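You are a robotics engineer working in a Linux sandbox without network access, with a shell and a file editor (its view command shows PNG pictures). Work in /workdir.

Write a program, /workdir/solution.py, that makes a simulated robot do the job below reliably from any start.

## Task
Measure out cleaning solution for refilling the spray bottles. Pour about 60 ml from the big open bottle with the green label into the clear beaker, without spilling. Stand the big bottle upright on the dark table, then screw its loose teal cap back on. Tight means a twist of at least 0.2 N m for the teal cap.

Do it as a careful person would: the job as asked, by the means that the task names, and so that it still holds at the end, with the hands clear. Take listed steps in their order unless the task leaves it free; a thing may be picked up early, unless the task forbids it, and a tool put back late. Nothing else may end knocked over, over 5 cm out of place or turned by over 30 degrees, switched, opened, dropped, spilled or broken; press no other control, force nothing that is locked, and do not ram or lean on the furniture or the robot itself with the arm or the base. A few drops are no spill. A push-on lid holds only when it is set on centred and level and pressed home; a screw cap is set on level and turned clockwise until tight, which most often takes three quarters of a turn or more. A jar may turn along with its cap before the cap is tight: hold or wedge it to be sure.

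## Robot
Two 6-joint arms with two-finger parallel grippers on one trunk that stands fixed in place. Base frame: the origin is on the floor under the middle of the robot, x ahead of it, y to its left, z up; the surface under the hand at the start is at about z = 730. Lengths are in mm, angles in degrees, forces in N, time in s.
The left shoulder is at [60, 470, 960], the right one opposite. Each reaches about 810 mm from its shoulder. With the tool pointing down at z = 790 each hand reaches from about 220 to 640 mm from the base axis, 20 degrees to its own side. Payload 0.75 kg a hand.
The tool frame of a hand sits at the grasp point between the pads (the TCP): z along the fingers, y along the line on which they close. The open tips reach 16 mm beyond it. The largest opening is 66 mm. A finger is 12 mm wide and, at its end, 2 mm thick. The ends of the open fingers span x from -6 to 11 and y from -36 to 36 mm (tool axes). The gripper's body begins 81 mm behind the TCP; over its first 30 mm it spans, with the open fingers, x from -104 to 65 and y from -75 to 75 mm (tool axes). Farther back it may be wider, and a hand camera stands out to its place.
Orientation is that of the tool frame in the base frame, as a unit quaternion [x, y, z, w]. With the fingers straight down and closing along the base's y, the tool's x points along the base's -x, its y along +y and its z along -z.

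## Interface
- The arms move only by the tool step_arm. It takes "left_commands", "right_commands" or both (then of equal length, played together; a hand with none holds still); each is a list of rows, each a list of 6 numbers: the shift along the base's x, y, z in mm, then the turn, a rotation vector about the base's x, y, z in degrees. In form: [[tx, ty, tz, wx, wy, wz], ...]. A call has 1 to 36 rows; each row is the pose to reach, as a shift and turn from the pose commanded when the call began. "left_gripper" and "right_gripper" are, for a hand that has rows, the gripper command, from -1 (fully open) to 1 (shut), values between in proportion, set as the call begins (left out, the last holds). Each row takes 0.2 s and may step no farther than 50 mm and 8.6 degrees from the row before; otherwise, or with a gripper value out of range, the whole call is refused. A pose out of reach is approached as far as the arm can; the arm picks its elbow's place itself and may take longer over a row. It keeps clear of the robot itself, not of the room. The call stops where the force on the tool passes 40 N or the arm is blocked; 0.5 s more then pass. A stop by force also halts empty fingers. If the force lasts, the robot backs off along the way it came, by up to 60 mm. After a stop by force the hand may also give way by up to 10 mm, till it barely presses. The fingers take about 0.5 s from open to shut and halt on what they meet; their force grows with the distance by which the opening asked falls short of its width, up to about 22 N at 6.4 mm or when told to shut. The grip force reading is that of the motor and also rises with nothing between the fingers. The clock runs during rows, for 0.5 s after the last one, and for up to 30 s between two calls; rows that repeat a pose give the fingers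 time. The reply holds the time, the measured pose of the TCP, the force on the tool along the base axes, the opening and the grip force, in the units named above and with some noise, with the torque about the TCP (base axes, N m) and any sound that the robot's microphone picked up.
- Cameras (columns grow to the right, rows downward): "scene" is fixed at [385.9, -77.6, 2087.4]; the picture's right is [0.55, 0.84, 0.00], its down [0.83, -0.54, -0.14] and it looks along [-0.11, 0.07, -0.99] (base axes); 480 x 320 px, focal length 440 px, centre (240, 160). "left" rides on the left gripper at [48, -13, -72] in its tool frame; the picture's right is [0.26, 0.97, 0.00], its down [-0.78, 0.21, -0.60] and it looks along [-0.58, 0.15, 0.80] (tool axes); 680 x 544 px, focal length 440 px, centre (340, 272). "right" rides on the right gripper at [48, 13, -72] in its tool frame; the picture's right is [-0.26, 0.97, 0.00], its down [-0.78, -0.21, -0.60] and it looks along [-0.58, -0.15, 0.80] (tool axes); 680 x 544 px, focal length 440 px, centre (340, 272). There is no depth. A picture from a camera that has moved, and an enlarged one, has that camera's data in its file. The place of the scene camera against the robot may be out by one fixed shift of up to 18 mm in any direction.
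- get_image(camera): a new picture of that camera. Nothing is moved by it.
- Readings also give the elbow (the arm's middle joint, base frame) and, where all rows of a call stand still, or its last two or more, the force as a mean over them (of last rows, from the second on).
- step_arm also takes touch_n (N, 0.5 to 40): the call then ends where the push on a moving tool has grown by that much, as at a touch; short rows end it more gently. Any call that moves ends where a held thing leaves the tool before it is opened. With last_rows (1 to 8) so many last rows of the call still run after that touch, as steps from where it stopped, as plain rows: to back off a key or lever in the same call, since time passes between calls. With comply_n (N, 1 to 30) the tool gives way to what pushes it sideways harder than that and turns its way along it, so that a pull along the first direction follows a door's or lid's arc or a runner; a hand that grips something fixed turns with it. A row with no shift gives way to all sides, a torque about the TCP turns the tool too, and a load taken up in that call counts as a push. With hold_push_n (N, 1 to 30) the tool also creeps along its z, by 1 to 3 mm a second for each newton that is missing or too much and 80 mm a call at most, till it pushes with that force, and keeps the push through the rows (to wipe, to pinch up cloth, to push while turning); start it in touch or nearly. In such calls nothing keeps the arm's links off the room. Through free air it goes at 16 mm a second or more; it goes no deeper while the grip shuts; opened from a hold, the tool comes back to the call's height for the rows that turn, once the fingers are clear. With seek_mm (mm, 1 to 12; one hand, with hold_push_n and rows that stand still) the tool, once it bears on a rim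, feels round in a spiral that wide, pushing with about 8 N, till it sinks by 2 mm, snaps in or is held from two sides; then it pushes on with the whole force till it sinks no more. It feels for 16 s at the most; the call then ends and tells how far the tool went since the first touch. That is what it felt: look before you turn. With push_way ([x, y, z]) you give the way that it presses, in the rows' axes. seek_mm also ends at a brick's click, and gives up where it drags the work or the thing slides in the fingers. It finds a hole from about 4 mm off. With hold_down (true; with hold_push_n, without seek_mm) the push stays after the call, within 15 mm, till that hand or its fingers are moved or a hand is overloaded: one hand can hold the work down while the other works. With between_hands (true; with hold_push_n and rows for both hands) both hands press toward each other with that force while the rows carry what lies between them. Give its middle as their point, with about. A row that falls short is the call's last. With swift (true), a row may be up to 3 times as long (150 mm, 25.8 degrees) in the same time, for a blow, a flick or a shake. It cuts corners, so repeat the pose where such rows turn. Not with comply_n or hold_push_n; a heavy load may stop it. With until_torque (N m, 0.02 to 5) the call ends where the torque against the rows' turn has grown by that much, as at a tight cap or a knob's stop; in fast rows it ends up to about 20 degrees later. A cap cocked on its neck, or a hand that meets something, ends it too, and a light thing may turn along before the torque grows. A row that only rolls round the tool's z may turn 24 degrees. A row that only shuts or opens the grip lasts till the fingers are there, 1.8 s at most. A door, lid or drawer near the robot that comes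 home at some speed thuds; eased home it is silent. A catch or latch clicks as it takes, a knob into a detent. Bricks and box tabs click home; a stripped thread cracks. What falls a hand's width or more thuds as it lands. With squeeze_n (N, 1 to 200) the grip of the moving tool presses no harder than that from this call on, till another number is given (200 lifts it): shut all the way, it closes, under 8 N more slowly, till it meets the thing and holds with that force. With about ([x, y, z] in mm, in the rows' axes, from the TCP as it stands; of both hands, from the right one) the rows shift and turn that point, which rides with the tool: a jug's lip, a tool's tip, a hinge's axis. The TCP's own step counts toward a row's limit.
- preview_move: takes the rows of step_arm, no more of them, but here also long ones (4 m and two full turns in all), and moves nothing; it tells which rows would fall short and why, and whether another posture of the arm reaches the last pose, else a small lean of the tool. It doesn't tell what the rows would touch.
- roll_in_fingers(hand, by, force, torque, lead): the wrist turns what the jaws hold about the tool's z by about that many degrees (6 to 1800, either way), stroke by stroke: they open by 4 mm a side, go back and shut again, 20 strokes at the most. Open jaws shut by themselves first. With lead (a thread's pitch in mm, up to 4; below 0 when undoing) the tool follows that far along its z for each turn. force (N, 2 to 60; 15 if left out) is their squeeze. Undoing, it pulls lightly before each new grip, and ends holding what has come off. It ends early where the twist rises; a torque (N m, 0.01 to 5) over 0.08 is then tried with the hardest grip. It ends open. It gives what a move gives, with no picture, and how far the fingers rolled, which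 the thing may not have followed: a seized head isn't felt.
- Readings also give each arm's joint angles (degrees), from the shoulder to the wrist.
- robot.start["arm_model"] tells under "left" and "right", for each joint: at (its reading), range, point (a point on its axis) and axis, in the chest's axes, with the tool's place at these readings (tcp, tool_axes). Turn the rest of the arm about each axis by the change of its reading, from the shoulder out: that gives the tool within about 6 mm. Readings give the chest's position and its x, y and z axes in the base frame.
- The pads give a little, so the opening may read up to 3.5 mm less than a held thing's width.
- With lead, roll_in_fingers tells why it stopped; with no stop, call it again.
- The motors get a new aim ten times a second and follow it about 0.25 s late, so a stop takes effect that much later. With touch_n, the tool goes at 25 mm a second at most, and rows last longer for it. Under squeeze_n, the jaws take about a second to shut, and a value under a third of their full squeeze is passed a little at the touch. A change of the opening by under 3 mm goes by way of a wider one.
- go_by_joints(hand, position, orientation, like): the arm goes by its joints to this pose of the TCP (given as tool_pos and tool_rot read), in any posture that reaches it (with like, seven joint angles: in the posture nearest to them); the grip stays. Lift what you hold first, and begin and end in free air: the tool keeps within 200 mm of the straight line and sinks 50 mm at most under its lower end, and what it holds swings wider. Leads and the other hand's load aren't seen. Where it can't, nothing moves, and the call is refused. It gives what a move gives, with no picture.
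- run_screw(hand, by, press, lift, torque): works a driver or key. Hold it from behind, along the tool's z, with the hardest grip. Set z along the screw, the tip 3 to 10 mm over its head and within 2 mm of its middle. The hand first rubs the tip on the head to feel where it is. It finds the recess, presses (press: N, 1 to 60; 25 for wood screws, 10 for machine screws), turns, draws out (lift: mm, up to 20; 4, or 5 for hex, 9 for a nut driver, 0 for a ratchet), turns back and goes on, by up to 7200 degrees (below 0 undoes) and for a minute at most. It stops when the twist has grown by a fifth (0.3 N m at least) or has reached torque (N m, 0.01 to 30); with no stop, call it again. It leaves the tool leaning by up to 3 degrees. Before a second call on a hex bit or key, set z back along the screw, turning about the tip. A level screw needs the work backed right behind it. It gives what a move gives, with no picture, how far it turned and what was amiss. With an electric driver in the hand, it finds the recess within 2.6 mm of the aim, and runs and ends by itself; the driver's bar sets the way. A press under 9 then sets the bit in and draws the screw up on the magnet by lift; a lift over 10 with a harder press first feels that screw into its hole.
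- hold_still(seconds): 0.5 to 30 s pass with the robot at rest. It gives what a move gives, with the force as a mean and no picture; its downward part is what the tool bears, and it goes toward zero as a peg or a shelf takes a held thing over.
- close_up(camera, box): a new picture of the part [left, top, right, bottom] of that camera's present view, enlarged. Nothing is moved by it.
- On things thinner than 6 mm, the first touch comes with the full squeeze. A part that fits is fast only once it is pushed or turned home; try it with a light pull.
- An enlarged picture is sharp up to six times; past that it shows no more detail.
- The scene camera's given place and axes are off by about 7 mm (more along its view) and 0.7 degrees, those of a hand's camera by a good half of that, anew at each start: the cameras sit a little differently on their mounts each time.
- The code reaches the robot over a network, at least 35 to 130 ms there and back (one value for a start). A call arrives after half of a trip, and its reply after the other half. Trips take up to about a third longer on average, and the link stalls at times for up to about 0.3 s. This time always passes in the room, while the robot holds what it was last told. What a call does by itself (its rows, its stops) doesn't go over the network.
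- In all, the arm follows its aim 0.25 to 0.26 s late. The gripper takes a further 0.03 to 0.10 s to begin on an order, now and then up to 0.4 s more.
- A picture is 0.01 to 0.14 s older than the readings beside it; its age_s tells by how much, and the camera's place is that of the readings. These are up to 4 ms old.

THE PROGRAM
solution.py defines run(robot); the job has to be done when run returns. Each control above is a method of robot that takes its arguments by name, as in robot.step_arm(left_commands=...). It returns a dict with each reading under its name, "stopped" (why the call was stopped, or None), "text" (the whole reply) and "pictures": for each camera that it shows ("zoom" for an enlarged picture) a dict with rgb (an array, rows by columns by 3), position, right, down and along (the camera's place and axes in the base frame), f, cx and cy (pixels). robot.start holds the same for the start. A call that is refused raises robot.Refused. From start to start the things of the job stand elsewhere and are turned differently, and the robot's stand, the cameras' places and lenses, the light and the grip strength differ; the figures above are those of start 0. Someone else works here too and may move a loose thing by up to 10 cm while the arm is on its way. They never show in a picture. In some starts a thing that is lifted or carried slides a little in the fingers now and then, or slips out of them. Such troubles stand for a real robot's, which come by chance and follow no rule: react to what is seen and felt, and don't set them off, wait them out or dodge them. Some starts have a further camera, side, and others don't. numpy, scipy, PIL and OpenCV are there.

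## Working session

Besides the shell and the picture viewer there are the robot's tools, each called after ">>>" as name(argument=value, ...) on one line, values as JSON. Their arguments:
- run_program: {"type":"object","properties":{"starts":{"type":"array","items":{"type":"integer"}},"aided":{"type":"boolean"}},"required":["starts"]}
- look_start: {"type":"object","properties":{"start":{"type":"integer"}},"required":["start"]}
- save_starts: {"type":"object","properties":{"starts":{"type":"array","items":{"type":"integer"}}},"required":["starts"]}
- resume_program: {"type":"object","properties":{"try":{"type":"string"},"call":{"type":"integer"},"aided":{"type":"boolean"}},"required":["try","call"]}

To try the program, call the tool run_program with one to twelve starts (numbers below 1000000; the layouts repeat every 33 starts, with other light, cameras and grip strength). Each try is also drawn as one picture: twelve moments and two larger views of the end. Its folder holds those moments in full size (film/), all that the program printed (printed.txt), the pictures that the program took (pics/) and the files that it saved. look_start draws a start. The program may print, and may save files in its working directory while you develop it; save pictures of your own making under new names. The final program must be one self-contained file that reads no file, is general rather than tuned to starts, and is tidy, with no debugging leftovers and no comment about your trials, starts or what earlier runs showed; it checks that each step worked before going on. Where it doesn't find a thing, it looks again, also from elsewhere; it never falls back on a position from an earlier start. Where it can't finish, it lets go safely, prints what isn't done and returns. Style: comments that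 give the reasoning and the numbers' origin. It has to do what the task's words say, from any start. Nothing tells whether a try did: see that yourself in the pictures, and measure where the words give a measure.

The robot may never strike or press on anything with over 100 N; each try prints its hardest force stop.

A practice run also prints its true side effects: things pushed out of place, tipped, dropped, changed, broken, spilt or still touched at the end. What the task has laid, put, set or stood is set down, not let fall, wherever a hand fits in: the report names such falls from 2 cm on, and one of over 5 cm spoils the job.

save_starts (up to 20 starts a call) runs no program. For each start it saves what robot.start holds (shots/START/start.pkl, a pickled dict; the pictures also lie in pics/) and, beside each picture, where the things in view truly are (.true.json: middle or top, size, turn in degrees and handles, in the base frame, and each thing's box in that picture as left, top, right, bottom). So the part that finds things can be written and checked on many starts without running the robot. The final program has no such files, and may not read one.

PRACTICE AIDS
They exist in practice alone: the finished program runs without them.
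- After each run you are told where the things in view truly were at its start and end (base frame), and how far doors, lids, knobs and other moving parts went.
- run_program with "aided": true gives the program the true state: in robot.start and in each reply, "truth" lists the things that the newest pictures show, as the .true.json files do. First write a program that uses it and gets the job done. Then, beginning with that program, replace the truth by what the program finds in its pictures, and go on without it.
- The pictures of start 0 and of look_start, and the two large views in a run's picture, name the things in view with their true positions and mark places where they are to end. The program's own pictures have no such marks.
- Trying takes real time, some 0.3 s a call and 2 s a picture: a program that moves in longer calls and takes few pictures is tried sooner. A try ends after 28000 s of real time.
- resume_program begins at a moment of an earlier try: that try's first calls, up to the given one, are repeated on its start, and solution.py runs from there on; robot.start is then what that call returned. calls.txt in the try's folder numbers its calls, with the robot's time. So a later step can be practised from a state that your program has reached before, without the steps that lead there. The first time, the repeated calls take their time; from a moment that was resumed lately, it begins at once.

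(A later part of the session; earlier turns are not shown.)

```bash
cd /workdir && cat src/30_calibration.py src/40_survey.py src/50_finding.py src/55_outline.py
```

```text
# ---------------------------------------------------------------- edges

def log_colours(view, sigma=0.8):
    """Logarithms make contrast independent of light and exposure; 8 damps the grain in the dark."""
    return blur(np.log(view.rgb.astype(np.float32) + 8), sigma)


def line_points(view, first, last, count):
    """Pixels along a straight edge in space, and their normals."""
    pixels = view.project(first + (last - first) * np.linspace(0.1, 0.9, count)[:, None])
    along = unit(pixels[-1] - pixels[0])
    return pixels, np.tile([-along[1], along[0]], (count, 1))


def steps_across(image, pixels, normals, reach, spacing=0.5):
    """The offsets, and at each the image's step over 2 px along the normals."""
    offsets = np.arange(-reach, reach + 0.01, spacing)
    places = pixels[:, None] + offsets[:, None] * normals[:, None]
    return offsets, sample(image, places + normals[:, None]) - sample(image, places - normals[:, None])


# ---------------------------------------------------------------- the fingers in their own camera

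TIP_Z = 16.0               # given: the tips reach this far beyond the TCP
TIP_X = 3.1                # their middle lies this far to the camera's side of it (measured)


def finger_edges(width):
    """The straight edges that outline the fingers in the hand's camera (tool frame), as
    triangulated from pictures at three openings: the tip, the inner side and the back."""
    edges = []
    for side in (-1, 1):
        tip = np.array([TIP_X, side * width / 2, TIP_Z])
        edges += [(tip + [4.9, 0, 0], tip - [4.9, 0, 0]),
                  (tip - [4.9, 0, 0], tip + [-19.5, side * 4.1, -40]),
                  (tip + [4.9, side * 2.6, 0], tip + [11.9, side * 18.1, -35])]
    return edges


def finger_mask(arm, picture, width, margin=7):
    """Where the fingers hide the picture."""
    view = View(picture, arm.camera_place, arm.camera_axes)
    mask = np.zeros(view.rgb.shape[:2], np.uint8)
    edges = finger_edges(width)
    for tip, inner, back in (edges[:3], edges[3:]):
        corners = [view.project(np.array(edge)) for edge in (inner, back)]
        outline = [pixel for first, last in corners for pixel in (first, first + 10 * (last - first))]
        cv2.fillConvexPoly(mask, cv2.convexHull(np.int32(outline + [view.project(tip[0])])), 1)
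    return cv2.distanceTransform(1 - mask, cv2.DIST_L2, 3) < margin * view.f / 440


def find_finger_edges(arm, pictures, width):
    """Pixels on each finger edge. The fingers stay put while the background changes, so their
    edges add up over the pictures."""
    image = blur(np.mean([np.log(p["rgb"].astype(np.float32).mean(2) + 8) for p in pictures], 0), 1.0)
    edges = finger_edges(width)

    def outline(place):
        view = View(pictures[0], place, arm.camera_axes)
        pixels, normals = map(np.concatenate, zip(*[line_points(view, *edge, 12) for edge in edges]))
        middles = view.project([[0, -width / 2 - 8, -5], [0, width / 2 + 8, -5]]).repeat(36, 0)
        return pixels, normals * np.sign(((pixels - middles) * normals).sum(1))[:, None], view.inside(pixels, 4)

    place = arm.camera_place
    for reach, spacing in ((12, 1.5), (1.5, 0.5)):     # the mount is off by about 4 mm
        smooth = blur(image, 1.5 * spacing)
        shifts = np.mgrid[(slice(-reach, reach + 0.01, spacing),) * 3].reshape(3, -1).T
        pixels, normals, seen = outline(place)
        # Over so few millimetres the pixels move in proportion.
        motion = np.stack([outline(place + axis)[0] - outline(place - axis)[0] for axis in np.eye(3)]) / 2
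        places = (pixels + np.einsum("sa,apc->spc", shifts, motion))[:, seen]
        steps = sample(smooth, places + 2 * normals[seen]) - sample(smooth, places - 2 * normals[seen])
        place = place + shifts[np.clip(steps, 0, 0.4).sum(1).argmax()]
    pixels, normals, seen = outline(place)
    offsets, steps = steps_across(image, pixels, normals, 4, 0.2)
    found = pixels + offsets[steps.argmax(1)][:, None] * normals
    good = seen & (steps.max(1) > 0.05)
    return [(edge, found[k * 12:k * 12 + 12][good[k * 12:k * 12 + 12]]) for k, edge in enumerate(edges)]


# ---------------------------------------------------------------- the table seen from above

PLAN_CORNER = np.array([130.0, -700.0])    # the plan covers what the arms can reach of the table
PLAN_MM = 1.5                              # a pixel's size; its rows run along x, its columns along y
PLAN_SHAPE = (560, 940)


def plan_pixels(points):
    return (np.asarray(points, float)[..., 1::-1] - PLAN_CORNER[::-1]) / PLAN_MM


def plan_points(pixels, z=TABLE_Z):
    flat = PLAN_CORNER + np.asarray(pixels, float)[..., ::-1] * PLAN_MM
    return np.concatenate([flat, np.full_like(flat[..., :1], z)], -1)


def to_plan(view, image, z=TABLE_Z):
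    """The image laid on the level plane at height z, and where the view shows that plane."""
    camera = np.array([[view.f, 0, view.centre[0]], [0, view.f, view.centre[1]], [0, 0, 1]])
    origin = np.append(PLAN_CORNER, z) - view.position
    mapping = camera @ view.axes @ np.column_stack([[0, PLAN_MM, 0], [PLAN_MM, 0, 0], origin])
    flags = cv2.INTER_LINEAR | cv2.WARP_INVERSE_MAP
    plan = cv2.warpPerspective(image, mapping, PLAN_SHAPE[::-1], flags=flags, borderMode=cv2.BORDER_REPLICATE)
    usable = (view.steep & ~view.hidden).astype(np.float32)
    return plan, cv2.warpPerspective(usable, mapping, PLAN_SHAPE[::-1], flags=flags) > 0.99


def masked_blur(image, mask, sigma):
    mask = mask.astype(np.float32)
    return blur(image * mask, sigma) / (blur(mask, sigma) + 1e-6)


def marbling(view):
    """The table's pattern of 3 to 15 mm at even contrast, and where it shows. Contrast over 5 %
    comes from things or glare, which differ from view to view."""
    grey, seen = to_plan(view, blur(view.rgb.astype(np.float32).sum(2), 0.6))
    grey = np.log(grey + 10)
    pattern = masked_blur(grey, seen, 1.0) - masked_blur(grey, seen, 4.0)
    contrast = np.sqrt(masked_blur(pattern ** 2, seen, 5.0))
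    seen &= contrast < 0.05
    return (np.clip(pattern / (contrast + 0.002), -2.5, 2.5) * seen).astype(np.float32), seen


def match_marbling(view, table, reach_mm, half=16):
    """Pairs of a pixel in the view and the pixel of the table's plan that shows the same spot."""
    pattern, seen = marbling(view)
    reach = int(reach_mm / PLAN_MM)
    padded = np.pad(table, reach)
    pairs = []
    for row in range(half, PLAN_SHAPE[0] - half, half):
        for column in range(half, PLAN_SHAPE[1] - half, half):
            patch = np.s_[row - half:row + half + 1, column - half:column + half + 1]
            if seen[patch].mean() < 0.8 or np.count_nonzero(table[patch]) < 2 * half ** 2:
                continue
            window = padded[row - half:row + half + 2 * reach + 1, column - half:column + half + 2 * reach + 1]
            likeness = cv2.matchTemplate(window, pattern[patch], cv2.TM_CCORR) / (pattern[patch] ** 2).sum()
            j, i = np.unravel_index(likeness.argmax(), likeness.shape)
            if likeness[j, i] > 0.35 and 0 < min(i, j) and max(i, j) < 2 * reach:
                fine = [(a - c) / (2 * (a - 2 * b + c) - 1e-9)        # the top of a parabola
                        for a, b, c in (likeness[j, i - 1:i + 2], likeness[j - 1:j + 2, i])]
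                pairs.append([column, row, column + i - reach + fine[0], row + j - reach + fine[1]])
    pairs = np.array(pairs).reshape(-1, 4)
    if len(pairs) >= 12:
        _, agree = cv2.findHomography(pairs[:, :2], pairs[:, 2:], cv2.RANSAC, 1.5)
        if agree is not None and agree.sum() >= 12:
            pairs = pairs[agree.ravel() > 0]
            return view.project(plan_points(pairs[:, :2])), pairs[:, 2:]
    return np.zeros((0, 2)), np.zeros((0, 2))


def calibrate(body, tiles, shots):
    """Find the errors of the joints' readings and of the three cameras' places.

    The readings are off by up to 6 degrees, mostly as a fixed offset in each joint. The hands'
    cameras see the same marbling as the scene camera (tiles), so the offsets are those that make
    all views (shots: arm, readings, picture) agree; the fingers tie each camera to its tool."""
    scene = body.scene
    patterns = [marbling(body.scene_view(tile)) for tile in tiles]
    table = (sum(p for p, _ in patterns) / np.maximum(sum(s.astype(int) for _, s in patterns), 1)).astype(np.float32)
    arms = list(body.arms.values())
    mounts = [(arm.camera_place, arm.camera_axes) for arm in arms]
    fingers = [find_finger_edges(arm, [s[2] for s in shots if s[0] is arm], arm.read("width")) for arm in arms]
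    # The stated sizes of the errors (mm, degrees): scene camera; each arm's joints, camera and base.
    spread = np.array([15] * 3 + [0.7] * 3 + ([1.5, 1, 1, 3, 3, 3] + [4] * 3 + [0.4] * 3 + [1.5] * 3) * 2)

    def apply(errors):
        body.scene = View(scene.picture, scene.position + errors[:3], scene.axes @ turn(errors[3:6]))
        for arm, (place, axes), own in zip(arms, mounts, errors[6:].reshape(2, 15)):
            arm.offsets[JOINTS], arm.base_shift = own[:6], own[12:]
            arm.camera_place, arm.camera_axes = place + own[6:9], axes @ turn(own[9:12])

    def misfit(errors, matches):
        apply(errors)
        parts = [errors / spread]
        for (arm, angles, picture), (pixels, scene_pixels) in zip(shots, matches):
            # One picture's matches share its small unmodelled error, so many count for little more than few.
            weight = min(1.0, 5 / np.sqrt(len(pixels) + 1))
            spots = body.scene.on_plane(scene_pixels, TABLE_Z)
            parts.append(weight * (arm.view(picture, angles).project(spots) - pixels).ravel())
        for arm, edges in zip(arms, fingers):
            view = View(body.robot.start["pictures"][arm.hand], arm.camera_place, arm.camera_axes)
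            for edge, pixels in edges:
                ends, normals = line_points(view, *edge, 2)
                parts.append((pixels - ends[0]) @ normals[0])
        return np.concatenate(parts)

    errors = np.zeros(len(spread))
    for reach in (66, 12):         # at first 6 degrees and the scene camera's shift may add up
        fitted, matches = body.scene, []
        for arm, angles, picture in shots:
            view = arm.view(picture, angles)
            # The table's plan was drawn with the scene camera as given: shift the view into that frame.
            middle = fitted.on_plane(fitted.centre, TABLE_Z)
            view = View(picture, scene.on_plane(scene.centre, TABLE_Z) + (view.position - middle), view.axes)
            view.hidden = finger_mask(arm, picture, arm.read("width"))
            pixels, spots = match_marbling(view, table, reach)
            matches.append((pixels, scene.project(plan_points(spots))))
        errors = least_squares(misfit, errors, args=(matches,), loss="soft_l1", x_scale=spread, max_nfev=30).x
        apply(errors)
    for arm in arms:
        misses = [np.median(np.linalg.norm(
            arm.view(picture, angles).project(body.scene.on_plane(spots, TABLE_Z)) - pixels, axis=1))
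            for (own, angles, picture), (pixels, spots) in zip(shots, matches) if own is arm and len(pixels)]
        if np.count_nonzero(np.array(misses) < 2) < 3:       # a good fit leaves about half a pixel
            apply(np.zeros(len(spread)))
            raise Failure("the %s hand's views don't agree with the scene camera's" % arm.hand)
    return errors, matches, misfit(errors, matches)


# ---------------------------------------------------------------- looking over the table

# x, y, z, yaw and pitch of the left tool (the right one's are mirrored). Together they show every
# spot in reach from three sides or more, and move all joints. The tips stay 200 mm over the table.
LOOKOUTS = [(380, 380, 1000, 35, 100), (380, 330, 1080, -20, 95), (330, 300, 1050, -90, 105),
            (470, 250, 990, -80, 95), (380, 130, 1010, -10, 92), (420, 200, 1020, -150, 100),
            (400, 120, 950, -40, 80), (330, 120, 950, -110, 115)]


def park(arm):
    """Fingers down in front of the shoulder, where the arm hides little and is in no one's way."""
    arm.jump(arm.solve(np.array([300, arm.shoulder[1], 1100]), tool_axes(0, 90), OVERHAND * [0, 1, 1, 1, 1, 1, 1]))


def scene_tiles(body):
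    """The scene camera's whole view in nine close-ups, three times as sharp."""
    height, width = body.scene.rgb.shape[:2]
    return [body.close_up("scene", np.array([i, j, i + 1, j + 1]) * ([width / 3, height / 3] * 2))
            for i in range(3) for j in range(3)]


def tour(arm, lookouts):
    """Shots (arm, readings, picture) from the lookouts."""
    side, shots = np.sign(arm.shoulder[1]), []
    for x, y, z, yaw, pitch in lookouts:
        angles = arm.solve(np.array([x, side * y, z]), tool_axes(side * yaw, pitch), OVERHAND)
        if angles is not None:
            arm.jump(angles)
            arm.call("hold_still", seconds=0.5)
            picture = arm.look().picture
            shots.append((arm, arm.angles(picture), picture))
    park(arm)
    return shots


def shot_view(arm, angles, picture):
    view = arm.view(picture, angles)
    view.hidden = finger_mask(arm, picture, arm.read("width"))
    return view
# ---------------------------------------------------------------- finding the things

PLAN_GRID = plan_points(np.mgrid[:PLAN_SHAPE[0], :PLAN_SHAPE[1]][::-1].transpose(1, 2, 0))
IN_REACH = (PLAN_GRID[..., 0] > PLATE_X) & (np.hypot(PLAN_GRID[..., 0], PLAN_GRID[..., 1]) < 790) & (abs(PLAN_GRID[..., 1]) < 530)


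def teal(colours):
    """The cap has 1.5 to 4 times as much green as red, the table 0.85 times."""
    red, green, blue = np.moveaxis(colours, -1, 0)
    return (green > red + 0.2) & (blue > red + 0.1) & (blue < green + 0.1)


def greenness(colours):
    """0.1 on the table and on clear or white things, 0.4 on the solution, more on the label. A warm
    or cold cast leaves it alone."""
    return 2 * colours[..., 1] - colours[..., 0] - colours[..., 2]


class Survey:
    """What a set of views shows. Glare, shadows and what stands in front differ from view to view,
    so a thing is where all views, laid on the plane at its height, agree."""

    def __init__(self, views):
        self.views, self.colours, self.tables = [], [], []
        for view in views:
            colours = log_colours(view)
            plan, seen = to_plan(view, colours)
            # The table is brown, dark, and most of what is in reach.
            brown = plan[seen & IN_REACH & (plan[..., 0] > plan[..., 2] + 0.2) & (plan[..., 1] < np.log(150))]
            if len(brown) > 2000:
                self.views.append(view)
                self.colours.append(colours)
                self.tables.append(np.median(brown, 0))

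    def vote(self, masks, height):
        """For each spot at this height: in how many views the mask is set, and how many show it."""
        votes, count = np.zeros(PLAN_SHAPE, np.float32), np.zeros(PLAN_SHAPE, np.float32)
        for view, mask in zip(self.views, masks):
            plan, seen = to_plan(view, mask.astype(np.float32), TABLE_Z + height)
            votes += plan * seen
            count += seen
        return votes, count

    def share(self, masks, height):
        """The share of the views in which the mask is set; one view alone can't make it more than half."""
        votes, count = self.vote(masks, height)
        return votes / np.maximum(count, 2)

    def blob(self, masks, heights, radius, allowed):
        """The place that the masks fill out to this radius and not far beyond, with a score up to 1."""
        share = np.min([self.share(masks, height) for height in heights], 0)
        full = (share > 0.7).astype(np.float32)
        beyond = (2.5 ** 2 * disc_mean(full, 2.5 * radius) - 1.7 ** 2 * disc_mean(full, 1.7 * radius)) / (2.5 ** 2 - 1.7 ** 2)
        return peak(disc_mean(share, radius) - 3 * beyond, allowed)

    def bottle(self, allowed):
        masks = [greenness(colours - table) > 0.17 for colours, table in zip(self.colours, self.tables)]
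        return self.blob(masks, (15, 65), 29, allowed)

    def cap(self, allowed):
        return self.blob([teal(colours) for colours in self.colours], (4, 14), 11, allowed)

    def beaker(self, allowed):
        """Clear as it is, it shows as two rings: its rim and its foot."""
        score = 0
        for radius, height in BEAKER.parts[0]:
            field, count = np.zeros(PLAN_SHAPE, np.complex64), np.zeros(PLAN_SHAPE, np.float32)
            for view, colours in zip(self.views, self.colours):
                plan, seen = to_plan(view, colours.mean(2), TABLE_Z + height)
                slope = cv2.Sobel(plan, -1, 1, 0) + 1j * cv2.Sobel(plan, -1, 0, 1)
                # Squaring makes dark-to-light and light-to-dark edges alike; the marbling stays under 0.3.
                field += seen * slope ** 2 / (np.abs(slope) ** 2 + 0.3 ** 2)
                count += seen
            field /= np.maximum(count, 2)
            rows, columns = np.mgrid[-28:29, -28:29]
            ring = np.exp(-(np.hypot(rows, columns) - radius / PLAN_MM) ** 2 / 2)
            ring = ring * np.exp(2j * np.arctan2(rows, columns)) / ring.sum()
            score = score + np.sqrt(np.maximum(
                cv2.filter2D(field.real, -1, ring.real) + cv2.filter2D(field.imag, -1, ring.imag), 0)) / 2
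        return peak(score ** 2, allowed)

    def ground(self):
        """Plans of the table, of what lies or stands on it, and of what stands tall."""
        others, things = [], []
        for colours, table in zip(self.colours, self.tables):
            change = colours - table
            light = change.mean(2)
            others.append((light > 0.3) | (np.abs(change - light[..., None]).max(2) > 0.13))
            # Glare is light too, but has no sharp edges.
            sharp = np.hypot(cv2.Sobel(colours, -1, 1, 0), cv2.Sobel(colours, -1, 0, 1)).max(2) > 0.5
            things.append(cv2.morphologyEx((others[-1] & widen(sharp, 4)).view(np.uint8), cv2.MORPH_CLOSE, disc(5)))
        votes, count = self.vote(others, 0)
        bare = ((votes < 0.4 * count) & (count >= 2) & (PLAN_GRID[..., 0] > PLATE_X)).view(np.uint8)
        _, labels, sizes, _ = cv2.connectedComponentsWithStats(cv2.morphologyEx(bare, cv2.MORPH_OPEN, disc(10)))
        table = np.zeros(PLAN_SHAPE, np.uint8)
        if len(sizes) > 1:
            largest = (labels == 1 + sizes[1:, cv2.CC_STAT_AREA].argmax()).view(np.uint8)
            cv2.fillConvexPoly(table, cv2.convexHull(cv2.findNonZero(largest)), 1)
        table = ~widen(table == 0, 5)
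        # A clear bottle shows little of its wall, but its foot and, straight over that, its head.
        feet, heads = (disc_mean(self.share(things, height), 6) > 0.68 for height in (2, 88))
        tall = widen(heads & widen(feet & table, 3), 8)
        return table, tall | (disc_mean(votes / np.maximum(count, 2), 6) > 0.6), tall


def disc(radius):
    return cv2.getStructuringElement(cv2.MORPH_ELLIPSE, (2 * int(radius) + 1,) * 2)


def widen(mask, pixels):
    return cv2.dilate(mask.view(np.uint8), disc(pixels)) > 0


def disc_mean(plan, radius):
    kernel = disc(radius / PLAN_MM).astype(np.float32)
    return cv2.filter2D(plan, -1, kernel / kernel.sum())


def peak(score, allowed):
    score = np.where(allowed, score, -1)
    row, column = np.unravel_index(score.argmax(), score.shape)
    return plan_points([column, row]), float(score[row, column])


def near(place, radius):
    return np.linalg.norm(PLAN_GRID[..., :2] - place[:2], axis=-1) < radius


# ---------------------------------------------------------------- fitting outlines

def edge_field(view, shape):
    """Each pixel's edge as a vector of twice its angle, so that dark-to-light and light-to-dark count
    alike, and of length up to 1, so that a faint edge of glass counts nearly as much as a shadow's."""
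    image = log_colours(view, 1.0)
    if shape is CAP:               # its colour tells it from its shadow and from the fingers
        image = np.clip(image[..., 1:2] - image[..., :1], 0, 0.5)
    slope = np.atleast_3d(cv2.Sobel(image, -1, 1, 0) + 1j * cv2.Sobel(image, -1, 0, 1)) / 8
    power = (np.abs(slope) ** 2).sum(2)
    grain = 0.05 ** 2 if shape is CAP else max(6 * np.median(power), 0.015 ** 2)
    field = (slope ** 2).sum(2) / (power + grain) * ~view.hidden
    return np.dstack([field.real, field.imag]).astype(np.float32)


def fit_outline(views, shape, foot, reach, axes=np.eye(3)):
    """Shift the shape, by up to reach (three lengths along its axes), till its outline lies on edges
    in all views. Returns its foot, and the share of its outline that edges bear out."""
    fields = [edge_field(view, shape) for view in views]
    reach = np.array(reach, float)
    while True:
        spacing = reach.max() / 6
        shifts = np.stack(np.meshgrid(*[spacing * np.arange(-n, n + 1) for n in np.ceil(reach / spacing - 0.01)]), -1)
        shifts = shifts.reshape(-1, 3) @ axes.T
        score, count, last = np.zeros(len(shifts)), 0, spacing < 0.25
        for view, field in zip(views, fields):
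            points, normals = shape.outline(view, foot, axes)
            seen = view.shows(view.project(points), 2)
            if seen.any():
                points, (across, down) = points[seen], normals[seen].T
                size = view.f / np.median((points - view.position) @ view.axes[2])      # pixels a millimetre
                edges = sample(blur(field, np.clip(0.5 * spacing * size, 0.7, 12)), view.project(points + shifts[:, None]))
                score += edges[..., 0] @ (across ** 2 - down ** 2) + edges[..., 1] @ (2 * across * down)
                count += len(points)
        foot = foot + shifts[score.argmax()]
        if last:
            return foot, score.max() / max(count, 30)
        reach = np.minimum(reach, 2 * spacing)
```

```bash
cd /workdir && cat dev/build.py dev/rec.py dev/lg.py dev/sv.py dev/e3.py dev/e7.py dev/e8.py dev/tab.py
```

```text
import glob,sys
src=''.join(open(f).read() for f in sorted(glob.glob('/workdir/src/*.py')))
open('/workdir/dev/core.py','w').write(src)
if len(sys.argv)>1:
    src+='\n'+open('/workdir/dev/rec.py').read()+'\n'+open('/workdir/dev/'+sys.argv[1]).read()
open('/workdir/solution.py','w').write(src)
compile(src,'solution.py','exec')
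# ---- development only
import pickle as _pk, traceback as _tb, os as _os, sys as _sys
np.set_printoptions(suppress=True,linewidth=200,precision=2)
class Rec:
    def __init__(s,r): s.r=r; s.start=r.start; s.Refused=r.Refused; s.log=[('start',{},r.start)]; s.base=0
    def __getattr__(s,n):
        f=getattr(s.r,n)
        def g(**k):
            o=f(**k); s.log.append((n,k,o)); return o
        return g
KEEP={}
_run=globals().get('run')
def run(robot):
    r=Rec(robot)
    try: go(r)
    except Exception: _tb.print_exc(file=_sys.stdout)
    finally:
        _pk.dump(r.log,open('log.pkl','wb')); _pk.dump(KEEP,open('keep.pkl','wb'))
def show(a,tag=''):
    p,R=a.pose(); print(tag,a.hand[0],'t',a.body.readings['time_s'],'#',len(a.body.robot.log)-1,p.round(1),'q',a.angles().round(0),'F',a.read('wrist_force'),'w',a.read('width'))
def truth(r,name):
    for n,k,o in r.log[::-1]:
        for t in o.get('truth',[]) or []:
            if t['name']==name: return t
def getcal(b): return (b.scene.position,b.scene.axes,[(a.offsets,a.camera_place,a.camera_axes,a.base_shift) for a in b.arms.values()])
def setcal(b,x):
    b.scene.position,b.scene.axes,A=x
    for a,y in zip(b.arms.values(),A): a.offsets,a.camera_place,a.camera_axes,a.base_shift=y
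def survey_cached(b):
    r=b.robot; key='/workdir/dev/cache4_%d_%d.pkl'%tuple(int(x*10) for x in r.start['pictures']['scene']['position'][:2])
    shots=[(a,a.angles(),r.start['pictures'][a.hand]) for a in b.arms.values()]
    for a in b.arms.values(): park(a)
    if _os.path.exists(key): c,T=_pk.load(open(key,'rb')); setcal(b,c)
    else:
        tiles=scene_tiles(b)
        shots+=[s for a in b.arms.values() for s in tour(a,LOOKOUTS)]
        calibrate(b,tiles,shots)
        S=Survey([b.scene_view(t) for t in tiles]+[shot_view(*x) for x in shots])
        B=S.bottle(IN_REACH)[0]; T=dict(bottle=B,cap=S.cap(IN_REACH&~near(B,40))[0],beaker=S.beaker(IN_REACH&~near(B,60))[0])
        _pk.dump((getcal(b),T),open(key,'wb'))
    KEEP['cal']=getcal(b); KEEP['start']=r.start
    return T
def checkpoint(b,name,**v):
    r=b.robot; n=r.base+len(r.log)-1; print('CHECKPOINT',name,'call',n)
    _pk.dump((r.start,getcal(b),[(a.command,a.lag_up,a.lag_down) for a in b.arms.values()],b.readings,n,v),open('/workdir/dev/ck_%s.pkl'%name,'wb'))
def resume(r,name):
    st,c,A,rd,n,v=_pk.load(open('/workdir/dev/ck_%s.pkl'%name,'rb')); now=r.start; r.start=st; r.base=n
    b=Body(r); setcal(b,c); b.readings=rd; b.readings.update(now); KEEP['cal']=c; KEEP['start']=st; r.log[0]=('start',{},dict(b.readings))
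    for a,x in zip(b.arms.values(),A): a.command,a.lag_up,a.lag_down=x
    return b,v
import pickle,sys,numpy as np,cv2,glob
from PIL import Image
from mont import mont
np.set_printoptions(suppress=True,linewidth=200,precision=2)
def load(run):
    d=glob.glob(f'/workdir/runs/{run}*')[0] if '/' not in run else run
    return pickle.load(open(d+'/log.pkl','rb'))
def pics(L): return [(i,k.get('camera'),n,list(o['pictures'].values())[0]) for i,(n,k,o) in enumerate(L) if n in('get_image','close_up')]
def state(L,i):
    s={}
    for n,k,o in L[:i+1]: s.update(o)
    return s
def sheet(ims,cols,scale=1,out='/tmp/a.png'):
    o=[]
    for t,im in ims:
        im=np.ascontiguousarray(im).copy(); cv2.putText(im,str(t),(5,22),0,0.7,(255,255,0),2); o.append(im)
    Image.fromarray(mont(o,cols,scale)).save(out)
if __name__=='__main__':
    L=load(sys.argv[1]); P=pics(L)
    if len(sys.argv)==2: print(' '.join(f"{i}{c[0]}{'z' if n=='close_up' else ''}" for i,c,n,p in P))
    else:
        D={i:p for i,c,n,p in P}
        sheet([(i,D[int(i)]['rgb']) for i in sys.argv[4:]],int(sys.argv[2]),float(sys.argv[3]))
def restore(run):
    """log, body, view(i) with the calibration that the run kept"""
    import core
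    d=glob.glob(f'/workdir/runs/{run}*')[0]; L=load(d); K=pickle.load(open(d+'/keep.pkl','rb'))
    class R: start=K.get('start',L[0][2])
    b=core.Body(R)
    b.scene.position,b.scene.axes,A=K['cal']
    for a,x in zip(b.arms.values(),A):
        a.offsets,a.camera_place,a.camera_axes=x[:3]
        if len(x)>3: a.base_shift=x[3]
    def view(i):
        b.readings=state(L,i); n,k,o=L[i]; p=list(o['pictures'].values())[0]
        if k['camera']=='scene': return b.scene_view(p)
        a=b.arms[k['camera']]; v=a.view(p); v.hidden=core.finger_mask(a,p,a.read('width')); return v
    return L,b,view
def rings(v,c,prof,col=(255,0,0),im=None,n=48,A=None):
    im=np.ascontiguousarray(v.rgb).copy() if im is None else im
    a=np.linspace(0,2*np.pi,n,endpoint=False)
    for r,z in prof:
        for p in v.project(np.array([c[0],c[1],730+z])+r*np.stack([np.cos(a),np.sin(a),0*a],1)):
            if np.abs(p).max()<5000: cv2.circle(im,tuple(int(x) for x in np.round(p*8)),6,col,-1,cv2.LINE_AA,3)
    return im
def crop(im,u,h,s=1):
    u=np.int32(u); im=np.pad(im,((h,h),(h,h),(0,0))); u=np.clip(u,0,[im.shape[1]-2*h,im.shape[0]-2*h])
    return cv2.resize(im[u[1]:u[1]+2*h,u[0]:u[0]+2*h],None,fx=s,fy=s,interpolation=cv2.INTER_CUBIC)
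def draw(v,shape,foot,axes=np.eye(3),im=None,col=(255,0,0)):
    im=np.ascontiguousarray(v.rgb).copy() if im is None else im
    for p in v.project(shape.outline(v,foot,axes,60)[0]):
        if np.abs(p).max()<5000: cv2.circle(im,tuple(int(x) for x in np.round(p*8)),7,col,-1,cv2.LINE_AA,3)
    return im
def commands(L,b,hand):
    """per moving call: index, commanded angles, readings, friction torques"""
    import core
    from scipy.spatial.transform import Rotation
    a=b.arms[hand]; cmd=None; out=[]; st={}
    for i,(n,k,o) in enumerate(L):
        st.update(o); b.readings=st
        if n=='go_by_joints' and k['hand']==hand: cmd=np.array(k['like'])
        elif n=='step_arm' and hand+'_commands' in k and cmd is not None and not o['stopped']:
            for row in k[hand+'_commands'][:1]: p,A,_=a.forward(cmd)
            for row in k[hand+'_commands']: cmd=a.inverse(p+row[:3],core.turn(row[3:])@A,cmd)
        else: continue
        q=a.angles(); J=a.forward(q)[2]
        tau=np.degrees(J[:3]).T@np.array(a.read('wrist_force'))/1000+J[3:].T@np.array(a.read('torque'))
        out.append((i,cmd.copy(),q,tau,st['time_s']))
    return out
from fit2 import *
import json
RUNS=[33,36,37,39,42,44,48,52,54,59,60]
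def getcal(b): return (b.scene.position,b.scene.axes,[(a.offsets,a.camera_place,a.camera_axes,a.base_shift) for a in b.arms.values()])
def setcal(b,x):
    b.scene.position,b.scene.axes,A=x
    for a,y in zip(b.arms.values(),A): a.offsets,a.camera_place,a.camera_axes,a.base_shift=y
def survey(s):
    run=f'012_start{s}'; L,b,tiles,shots=data(run); f=f'/workdir/runs/{run}/cal.pkl'
    if not os.path.exists(f):
        t=time.time(); e,m,r=calibrate(b,tiles,shots); pickle.dump(getcal(b),open(f,'wb')); print(s,int(time.time()-t),[len(x[0]) for x in m],e[:3],e[18:21],e[33:36])
    setcal(b,pickle.load(open(f,'rb')))
    T={}
    for n,k,o in L:
        for t in o.get('truth',[]) or []: T[t['name']]=t
    return b,[b.scene_view(t) for t in tiles]+[shot_view(*x) for x in shots],T
if __name__=='__main__':
    for s in RUNS[int(sys.argv[1])::2]: survey(s)
def go(r):
    b=Body(r); L,R=b.arms['left'],b.arms['right']
    B=np.array(truth(r,'solution bottle')['centre']);K=np.array(truth(r,'lab beaker')['centre'])
    survey_cached(b); KEEP['cal']=(b.scene.position,b.scene.axes,[(a.offsets,a.camera_place,a.camera_axes) for a in b.arms.values()])
    def jump(a,p,ax,like): a.jump(a.solve(np.array(p,float),ax,like))
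    def top(p,half=40):
        u=b.scene.project(p); u=np.clip(u,[half*1.5,half],[480-half*1.5,320-half]); b.close_up('scene',[u[0]-half*1.5,u[1]-half,u[0]+half*1.5,u[1]+half])
    P=18
    yaw=bearing(B-L.shoulder); ax=tool_axes(yaw,P); G=above(B,63)+8*heading(yaw)
    jump(L,above(B,250)-80*heading(yaw),ax,SIDEWAYS)
    L.move(G-75*heading(yaw),ax,within=1.5); L.look(); show(L)
    L.move(G-45*heading(yaw),ax,step=6,within=1); L.look(); show(L); top(G)
    L.move(G,ax,step=3); L.look(); show(L); print(G,truth(r,'solution bottle'))
    L.set_grip(1); L.look(); show(L); print(truth(r,'solution bottle'))
    p,A=L.pose(); foot=A.T@(above(B,0)-p); axis=A.T@UP
    L.move(G+[0,0,130],ax,step=12); L.look()
    py=bearing(K-L.shoulder); A0=tool_axes(py,P)
    oy=bearing(K-R.shoulder); jump(R,above(K,150)-290*heading(oy),tool_axes(oy,50),OVERHAND); show(R); R.look()
    def pour_pose(t,h):
        A=A0@turn([0,0,t]); a=A@axis; d=unit(-UP-a*(-UP@a))
        if t<5: d=A[:,1]*0
        lip=A@(foot+axis*155.5)+9.5*d
        return above(K,h)-8*heading(py-90)-lip,A
    for s in(1,-1): print(s,(A0@turn([0,0,s*60])@axis)@heading(py-90))
    L.move(*pour_pose(0,280),step=15); show(L)
    L.follow([pour_pose(t,np.interp(t,[0,30,50,70],[280,235,185,152])) for t in np.arange(3,72.1,3)]); show(L)
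    def obs(tag):
        v=R.look(); u=v.project(above(K,75)); b.close_up('right',[u[0]-120,max(0,u[1]-96),u[0]+120,max(0,u[1]-96)+192]); show(L,tag); t=truth(r,'solution bottle'); print('   ',t['centre'],t['tilt'],round(np.degrees(np.arccos((L.pose()[1]@axis)[2])),1),[ (k,v) for k,v in truth(r,'lab beaker').items() if k not in('box','size','name')],repr(b.readings['text'][-150:]) if 'sound' in b.readings['text'] else '')
    obs('72'); L.look(); top(L.pose()[0])
    def roll(d,hold): 
        c=L.command.copy(); c[6]+=d; L.send([c],hold=hold)
    for t in np.arange(74,88.1,2):
        roll(-2,3); obs(str(t))
    L.look(); top(L.pose()[0])
    for k in range(4): L.call('hold_still',seconds=2); obs('wait')
    roll(8,0); roll(8,2); obs('back')
    L.follow([pour_pose(t,np.interp(t,[0,30,50,70],[280,235,185,152])) for t in np.arange(70,-1,-5)]); obs('back')
    S=np.array([400,-60]); yaw=bearing(above(S,0)-L.shoulder); ax=tool_axes(yaw,P)
    L.move(above(S,125)-ax@foot,ax,step=15); L.move(above(S,15)-ax@foot,ax,step=15,within=1); show(L); L.look(); print(truth(r,'solution bottle'))
    for h in(8,4,0,-3,-6):
        L.move(above(S,h)-ax@foot,ax,step=3); L.look(); show(L,str(h)); print(truth(r,'solution bottle'))
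    L.set_grip(-1); L.look(); show(L); print(truth(r,'solution bottle'))
    L.move(L.pose()[0]-60*heading(yaw),ax,step=4); L.look(); show(L); print(truth(r,'solution bottle'))
    obs('end')
def go(r):
    b=Body(r); L,R=b.arms['left'],b.arms['right']
    T=survey_cached(b); print(T)
    def jump(a,p,ax,like): a.jump(a.solve(np.array(p,float),ax,like))
    def fit(tag,views,sh,f,re,axes=np.eye(3)):
        p,s=fit_outline(views,sh,f,re,axes); print(tag,'#',len(r.log)-1,sh.name,p,p-f,round(s,2)); return p
    B=fit('scene',[b.look(T['bottle']+[0,0,80],70)],BOTTLE,T['bottle'],(10,10,0))
    C=fit('scene',[b.look(T['cap']+[0,0,12],30)],CAP,T['cap'],(10,10,0))
    # side views of the cap
    for yaw in(-10,95):
        ax=tool_axes(yaw,62); jump(R,above(C,150)-40*heading(yaw),ax,OVERHAND); R.move(above(C,30)-40*heading(yaw),ax,step=10); R.look(C+[0,0,12],22); show(R,'side'); R.move(above(C,150)-40*heading(yaw),ax)
    A=tool_axes(0,90); off=0.5*A[:,0]
    jump(R,above(C,200),A,OVERHAND)
    for h in(80,50):
        R.move(above(C,h)-off,A,step=8,within=0.5); C=fit(str(h),[R.look()],CAP,C,(6,6,0)); show(R)
    R.move(above(C,30)-off,A,step=3,within=0.5); C=fit('30',[R.look()],CAP,C,(3,3,0)); show(R)
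    R.move(above(C,20)-off,A,step=2); show(R); p,A1=R.pose(); print('in tool',(C-p)@A1)
    R.set_grip(1); show(R,'shut'); R.look(); print(truth(r,'teal cap'))
    R.move(above(C,60),A,step=5); v=R.look(); p,A1=R.pose()
    F=A1*[-1,1,-1]; c=fit('held',[v],CAP,p+A1@[0.5,0,20],(4,2,4),F); held=(c-p)@A1; print('held',held)
    R.move(above(C,250),A)
    yaw=bearing(B-L.shoulder); ax=tool_axes(yaw,10); G=lambda g: above(B,78)+(8-g)*heading(yaw)
    jump(L,above(B,250)-110*heading(yaw),ax,SIDEWAYS)
    for g,re in((100,10),(55,5),(38,2)):
        L.move(G(g),ax,step=10 if g>50 else 4,within=0.5); B=fit(str(g),[L.look()],BOTTLE,B,(re,re,0)); print('  err',(G(g)-L.pose()[0])@ax)
    for g in(28,18,8,0):
        L.move(G(g),ax,step=3); print('  err',(G(g)-L.pose()[0])@ax)
    fit('in',[L.look()],BOTTLE,B,(3,3,0)); L.set_grip(1); B=fit('shut',[L.look()],BOTTLE,B,(3,3,0)); show(L); print(truth(r,'solution bottle'))
    N=fit('scene',[b.look(B+[0,0,155],30)],NECK,B,(5,5,0))
    N=fit('scene',[b.look(B+[0,0,80],70)],BOTTLE,B,(5,5,0))
    def over(N,gap,A): return N+[0,0,155.5+gap]-A@held
    R.move(over(N,60,A),A)
    def roll(to): 
        c=R.command.copy(); c[6]+=to-R.angles()[6]; return R.send([c],hold=1)
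    vs=[]
    for q in(-10,80,170):
        roll(q); A=tool_axes(bearing(R.pose()[1][:,1])-90,90)
        for gap in(60,35):
            R.move(over(N,gap,A),A,step=6,within=1); v=R.look(N+[0,0,155],20); fit('q%d gap%d'%(q,gap),[v],NECK,N,(5,5,0)); w=R.look(); fit('   whole',[w],BOTTLE,N,(5,5,0)); vs.append(v)
    N=fit('all',vs,NECK,N,(5,5,4))
    R.move(over(N,10,A),A,step=4,within=0.4); print((over(N,10,A)-R.pose()[0])); R.look(); L.look(); show(R)
    checkpoint(b,'over',N=N,held=held,A=A)
def go(r):
    b,v=resume(r,'in'); L,R=b.arms['left'],b.arms['right']
    R.jump(R.angles())
    def tc(tag=''):
        F,T=R.read('wrist_force'),R.read('torque')[2]; txt=b.readings['text']
        R.look(); t=truth(r,'teal cap'); u=truth(r,'solution bottle'); p,A=R.pose()
        print(tag,p.round(1),'q7 %.0f lag %.1f'%(R.angles()[6],R.command[6]-R.angles()[6]),'T',T,'w',R.read('width'),np.array(t['centre'])-u['centre'],t['yaw'],t['tilt'],'B',u['yaw'],u['tilt'],[l for l in txt.split('\n') if 'sound' in l or 'heard' in l]); return np.array(t['centre'])-u['centre']
    R.set_grip(-0.3); tc('open')
    c=R.command.copy(); c[6]-=270; R.send([c]); tc('back'); R.set_grip(1); tc('shut')
    for k in range(22):
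        c=R.command.copy(); c[6]+=12
        R.send([c],hold=1)
        tc('turn')
        if abs(R.read('torque')[2])>0.7: break
import json,glob,pickle,os
for s in sorted(int(x) for x in os.listdir('shots')):
    th={}
    for f in glob.glob(f'shots/{s}/pics/*.true.json'):
        for t in json.load(open(f))['things']: th[t['name']]=t
    st=pickle.load(open(f'shots/{s}/start.pkl','rb'))
    def g(n):
        t=th.get(n)
        if not t: return '-'
        return f"{[int(x) for x in t.get('centre',t.get('top'))]} {[int(x) for x in t['size']]} y{int(t['yaw'])}"
    print(s,'B',g('solution bottle'),'K',g('lab beaker'),'C',g('teal cap'),'T',g('dark table'), list(st['pictures']))
    print('    ',[(n[:6],[int(x) for x in t['centre'][:2]]) for n,t in th.items() if 'spray head' in n], st['left_tool_pos'],st['right_tool_pos'],st['chest position'],st['pictures']['scene']['position'])
```

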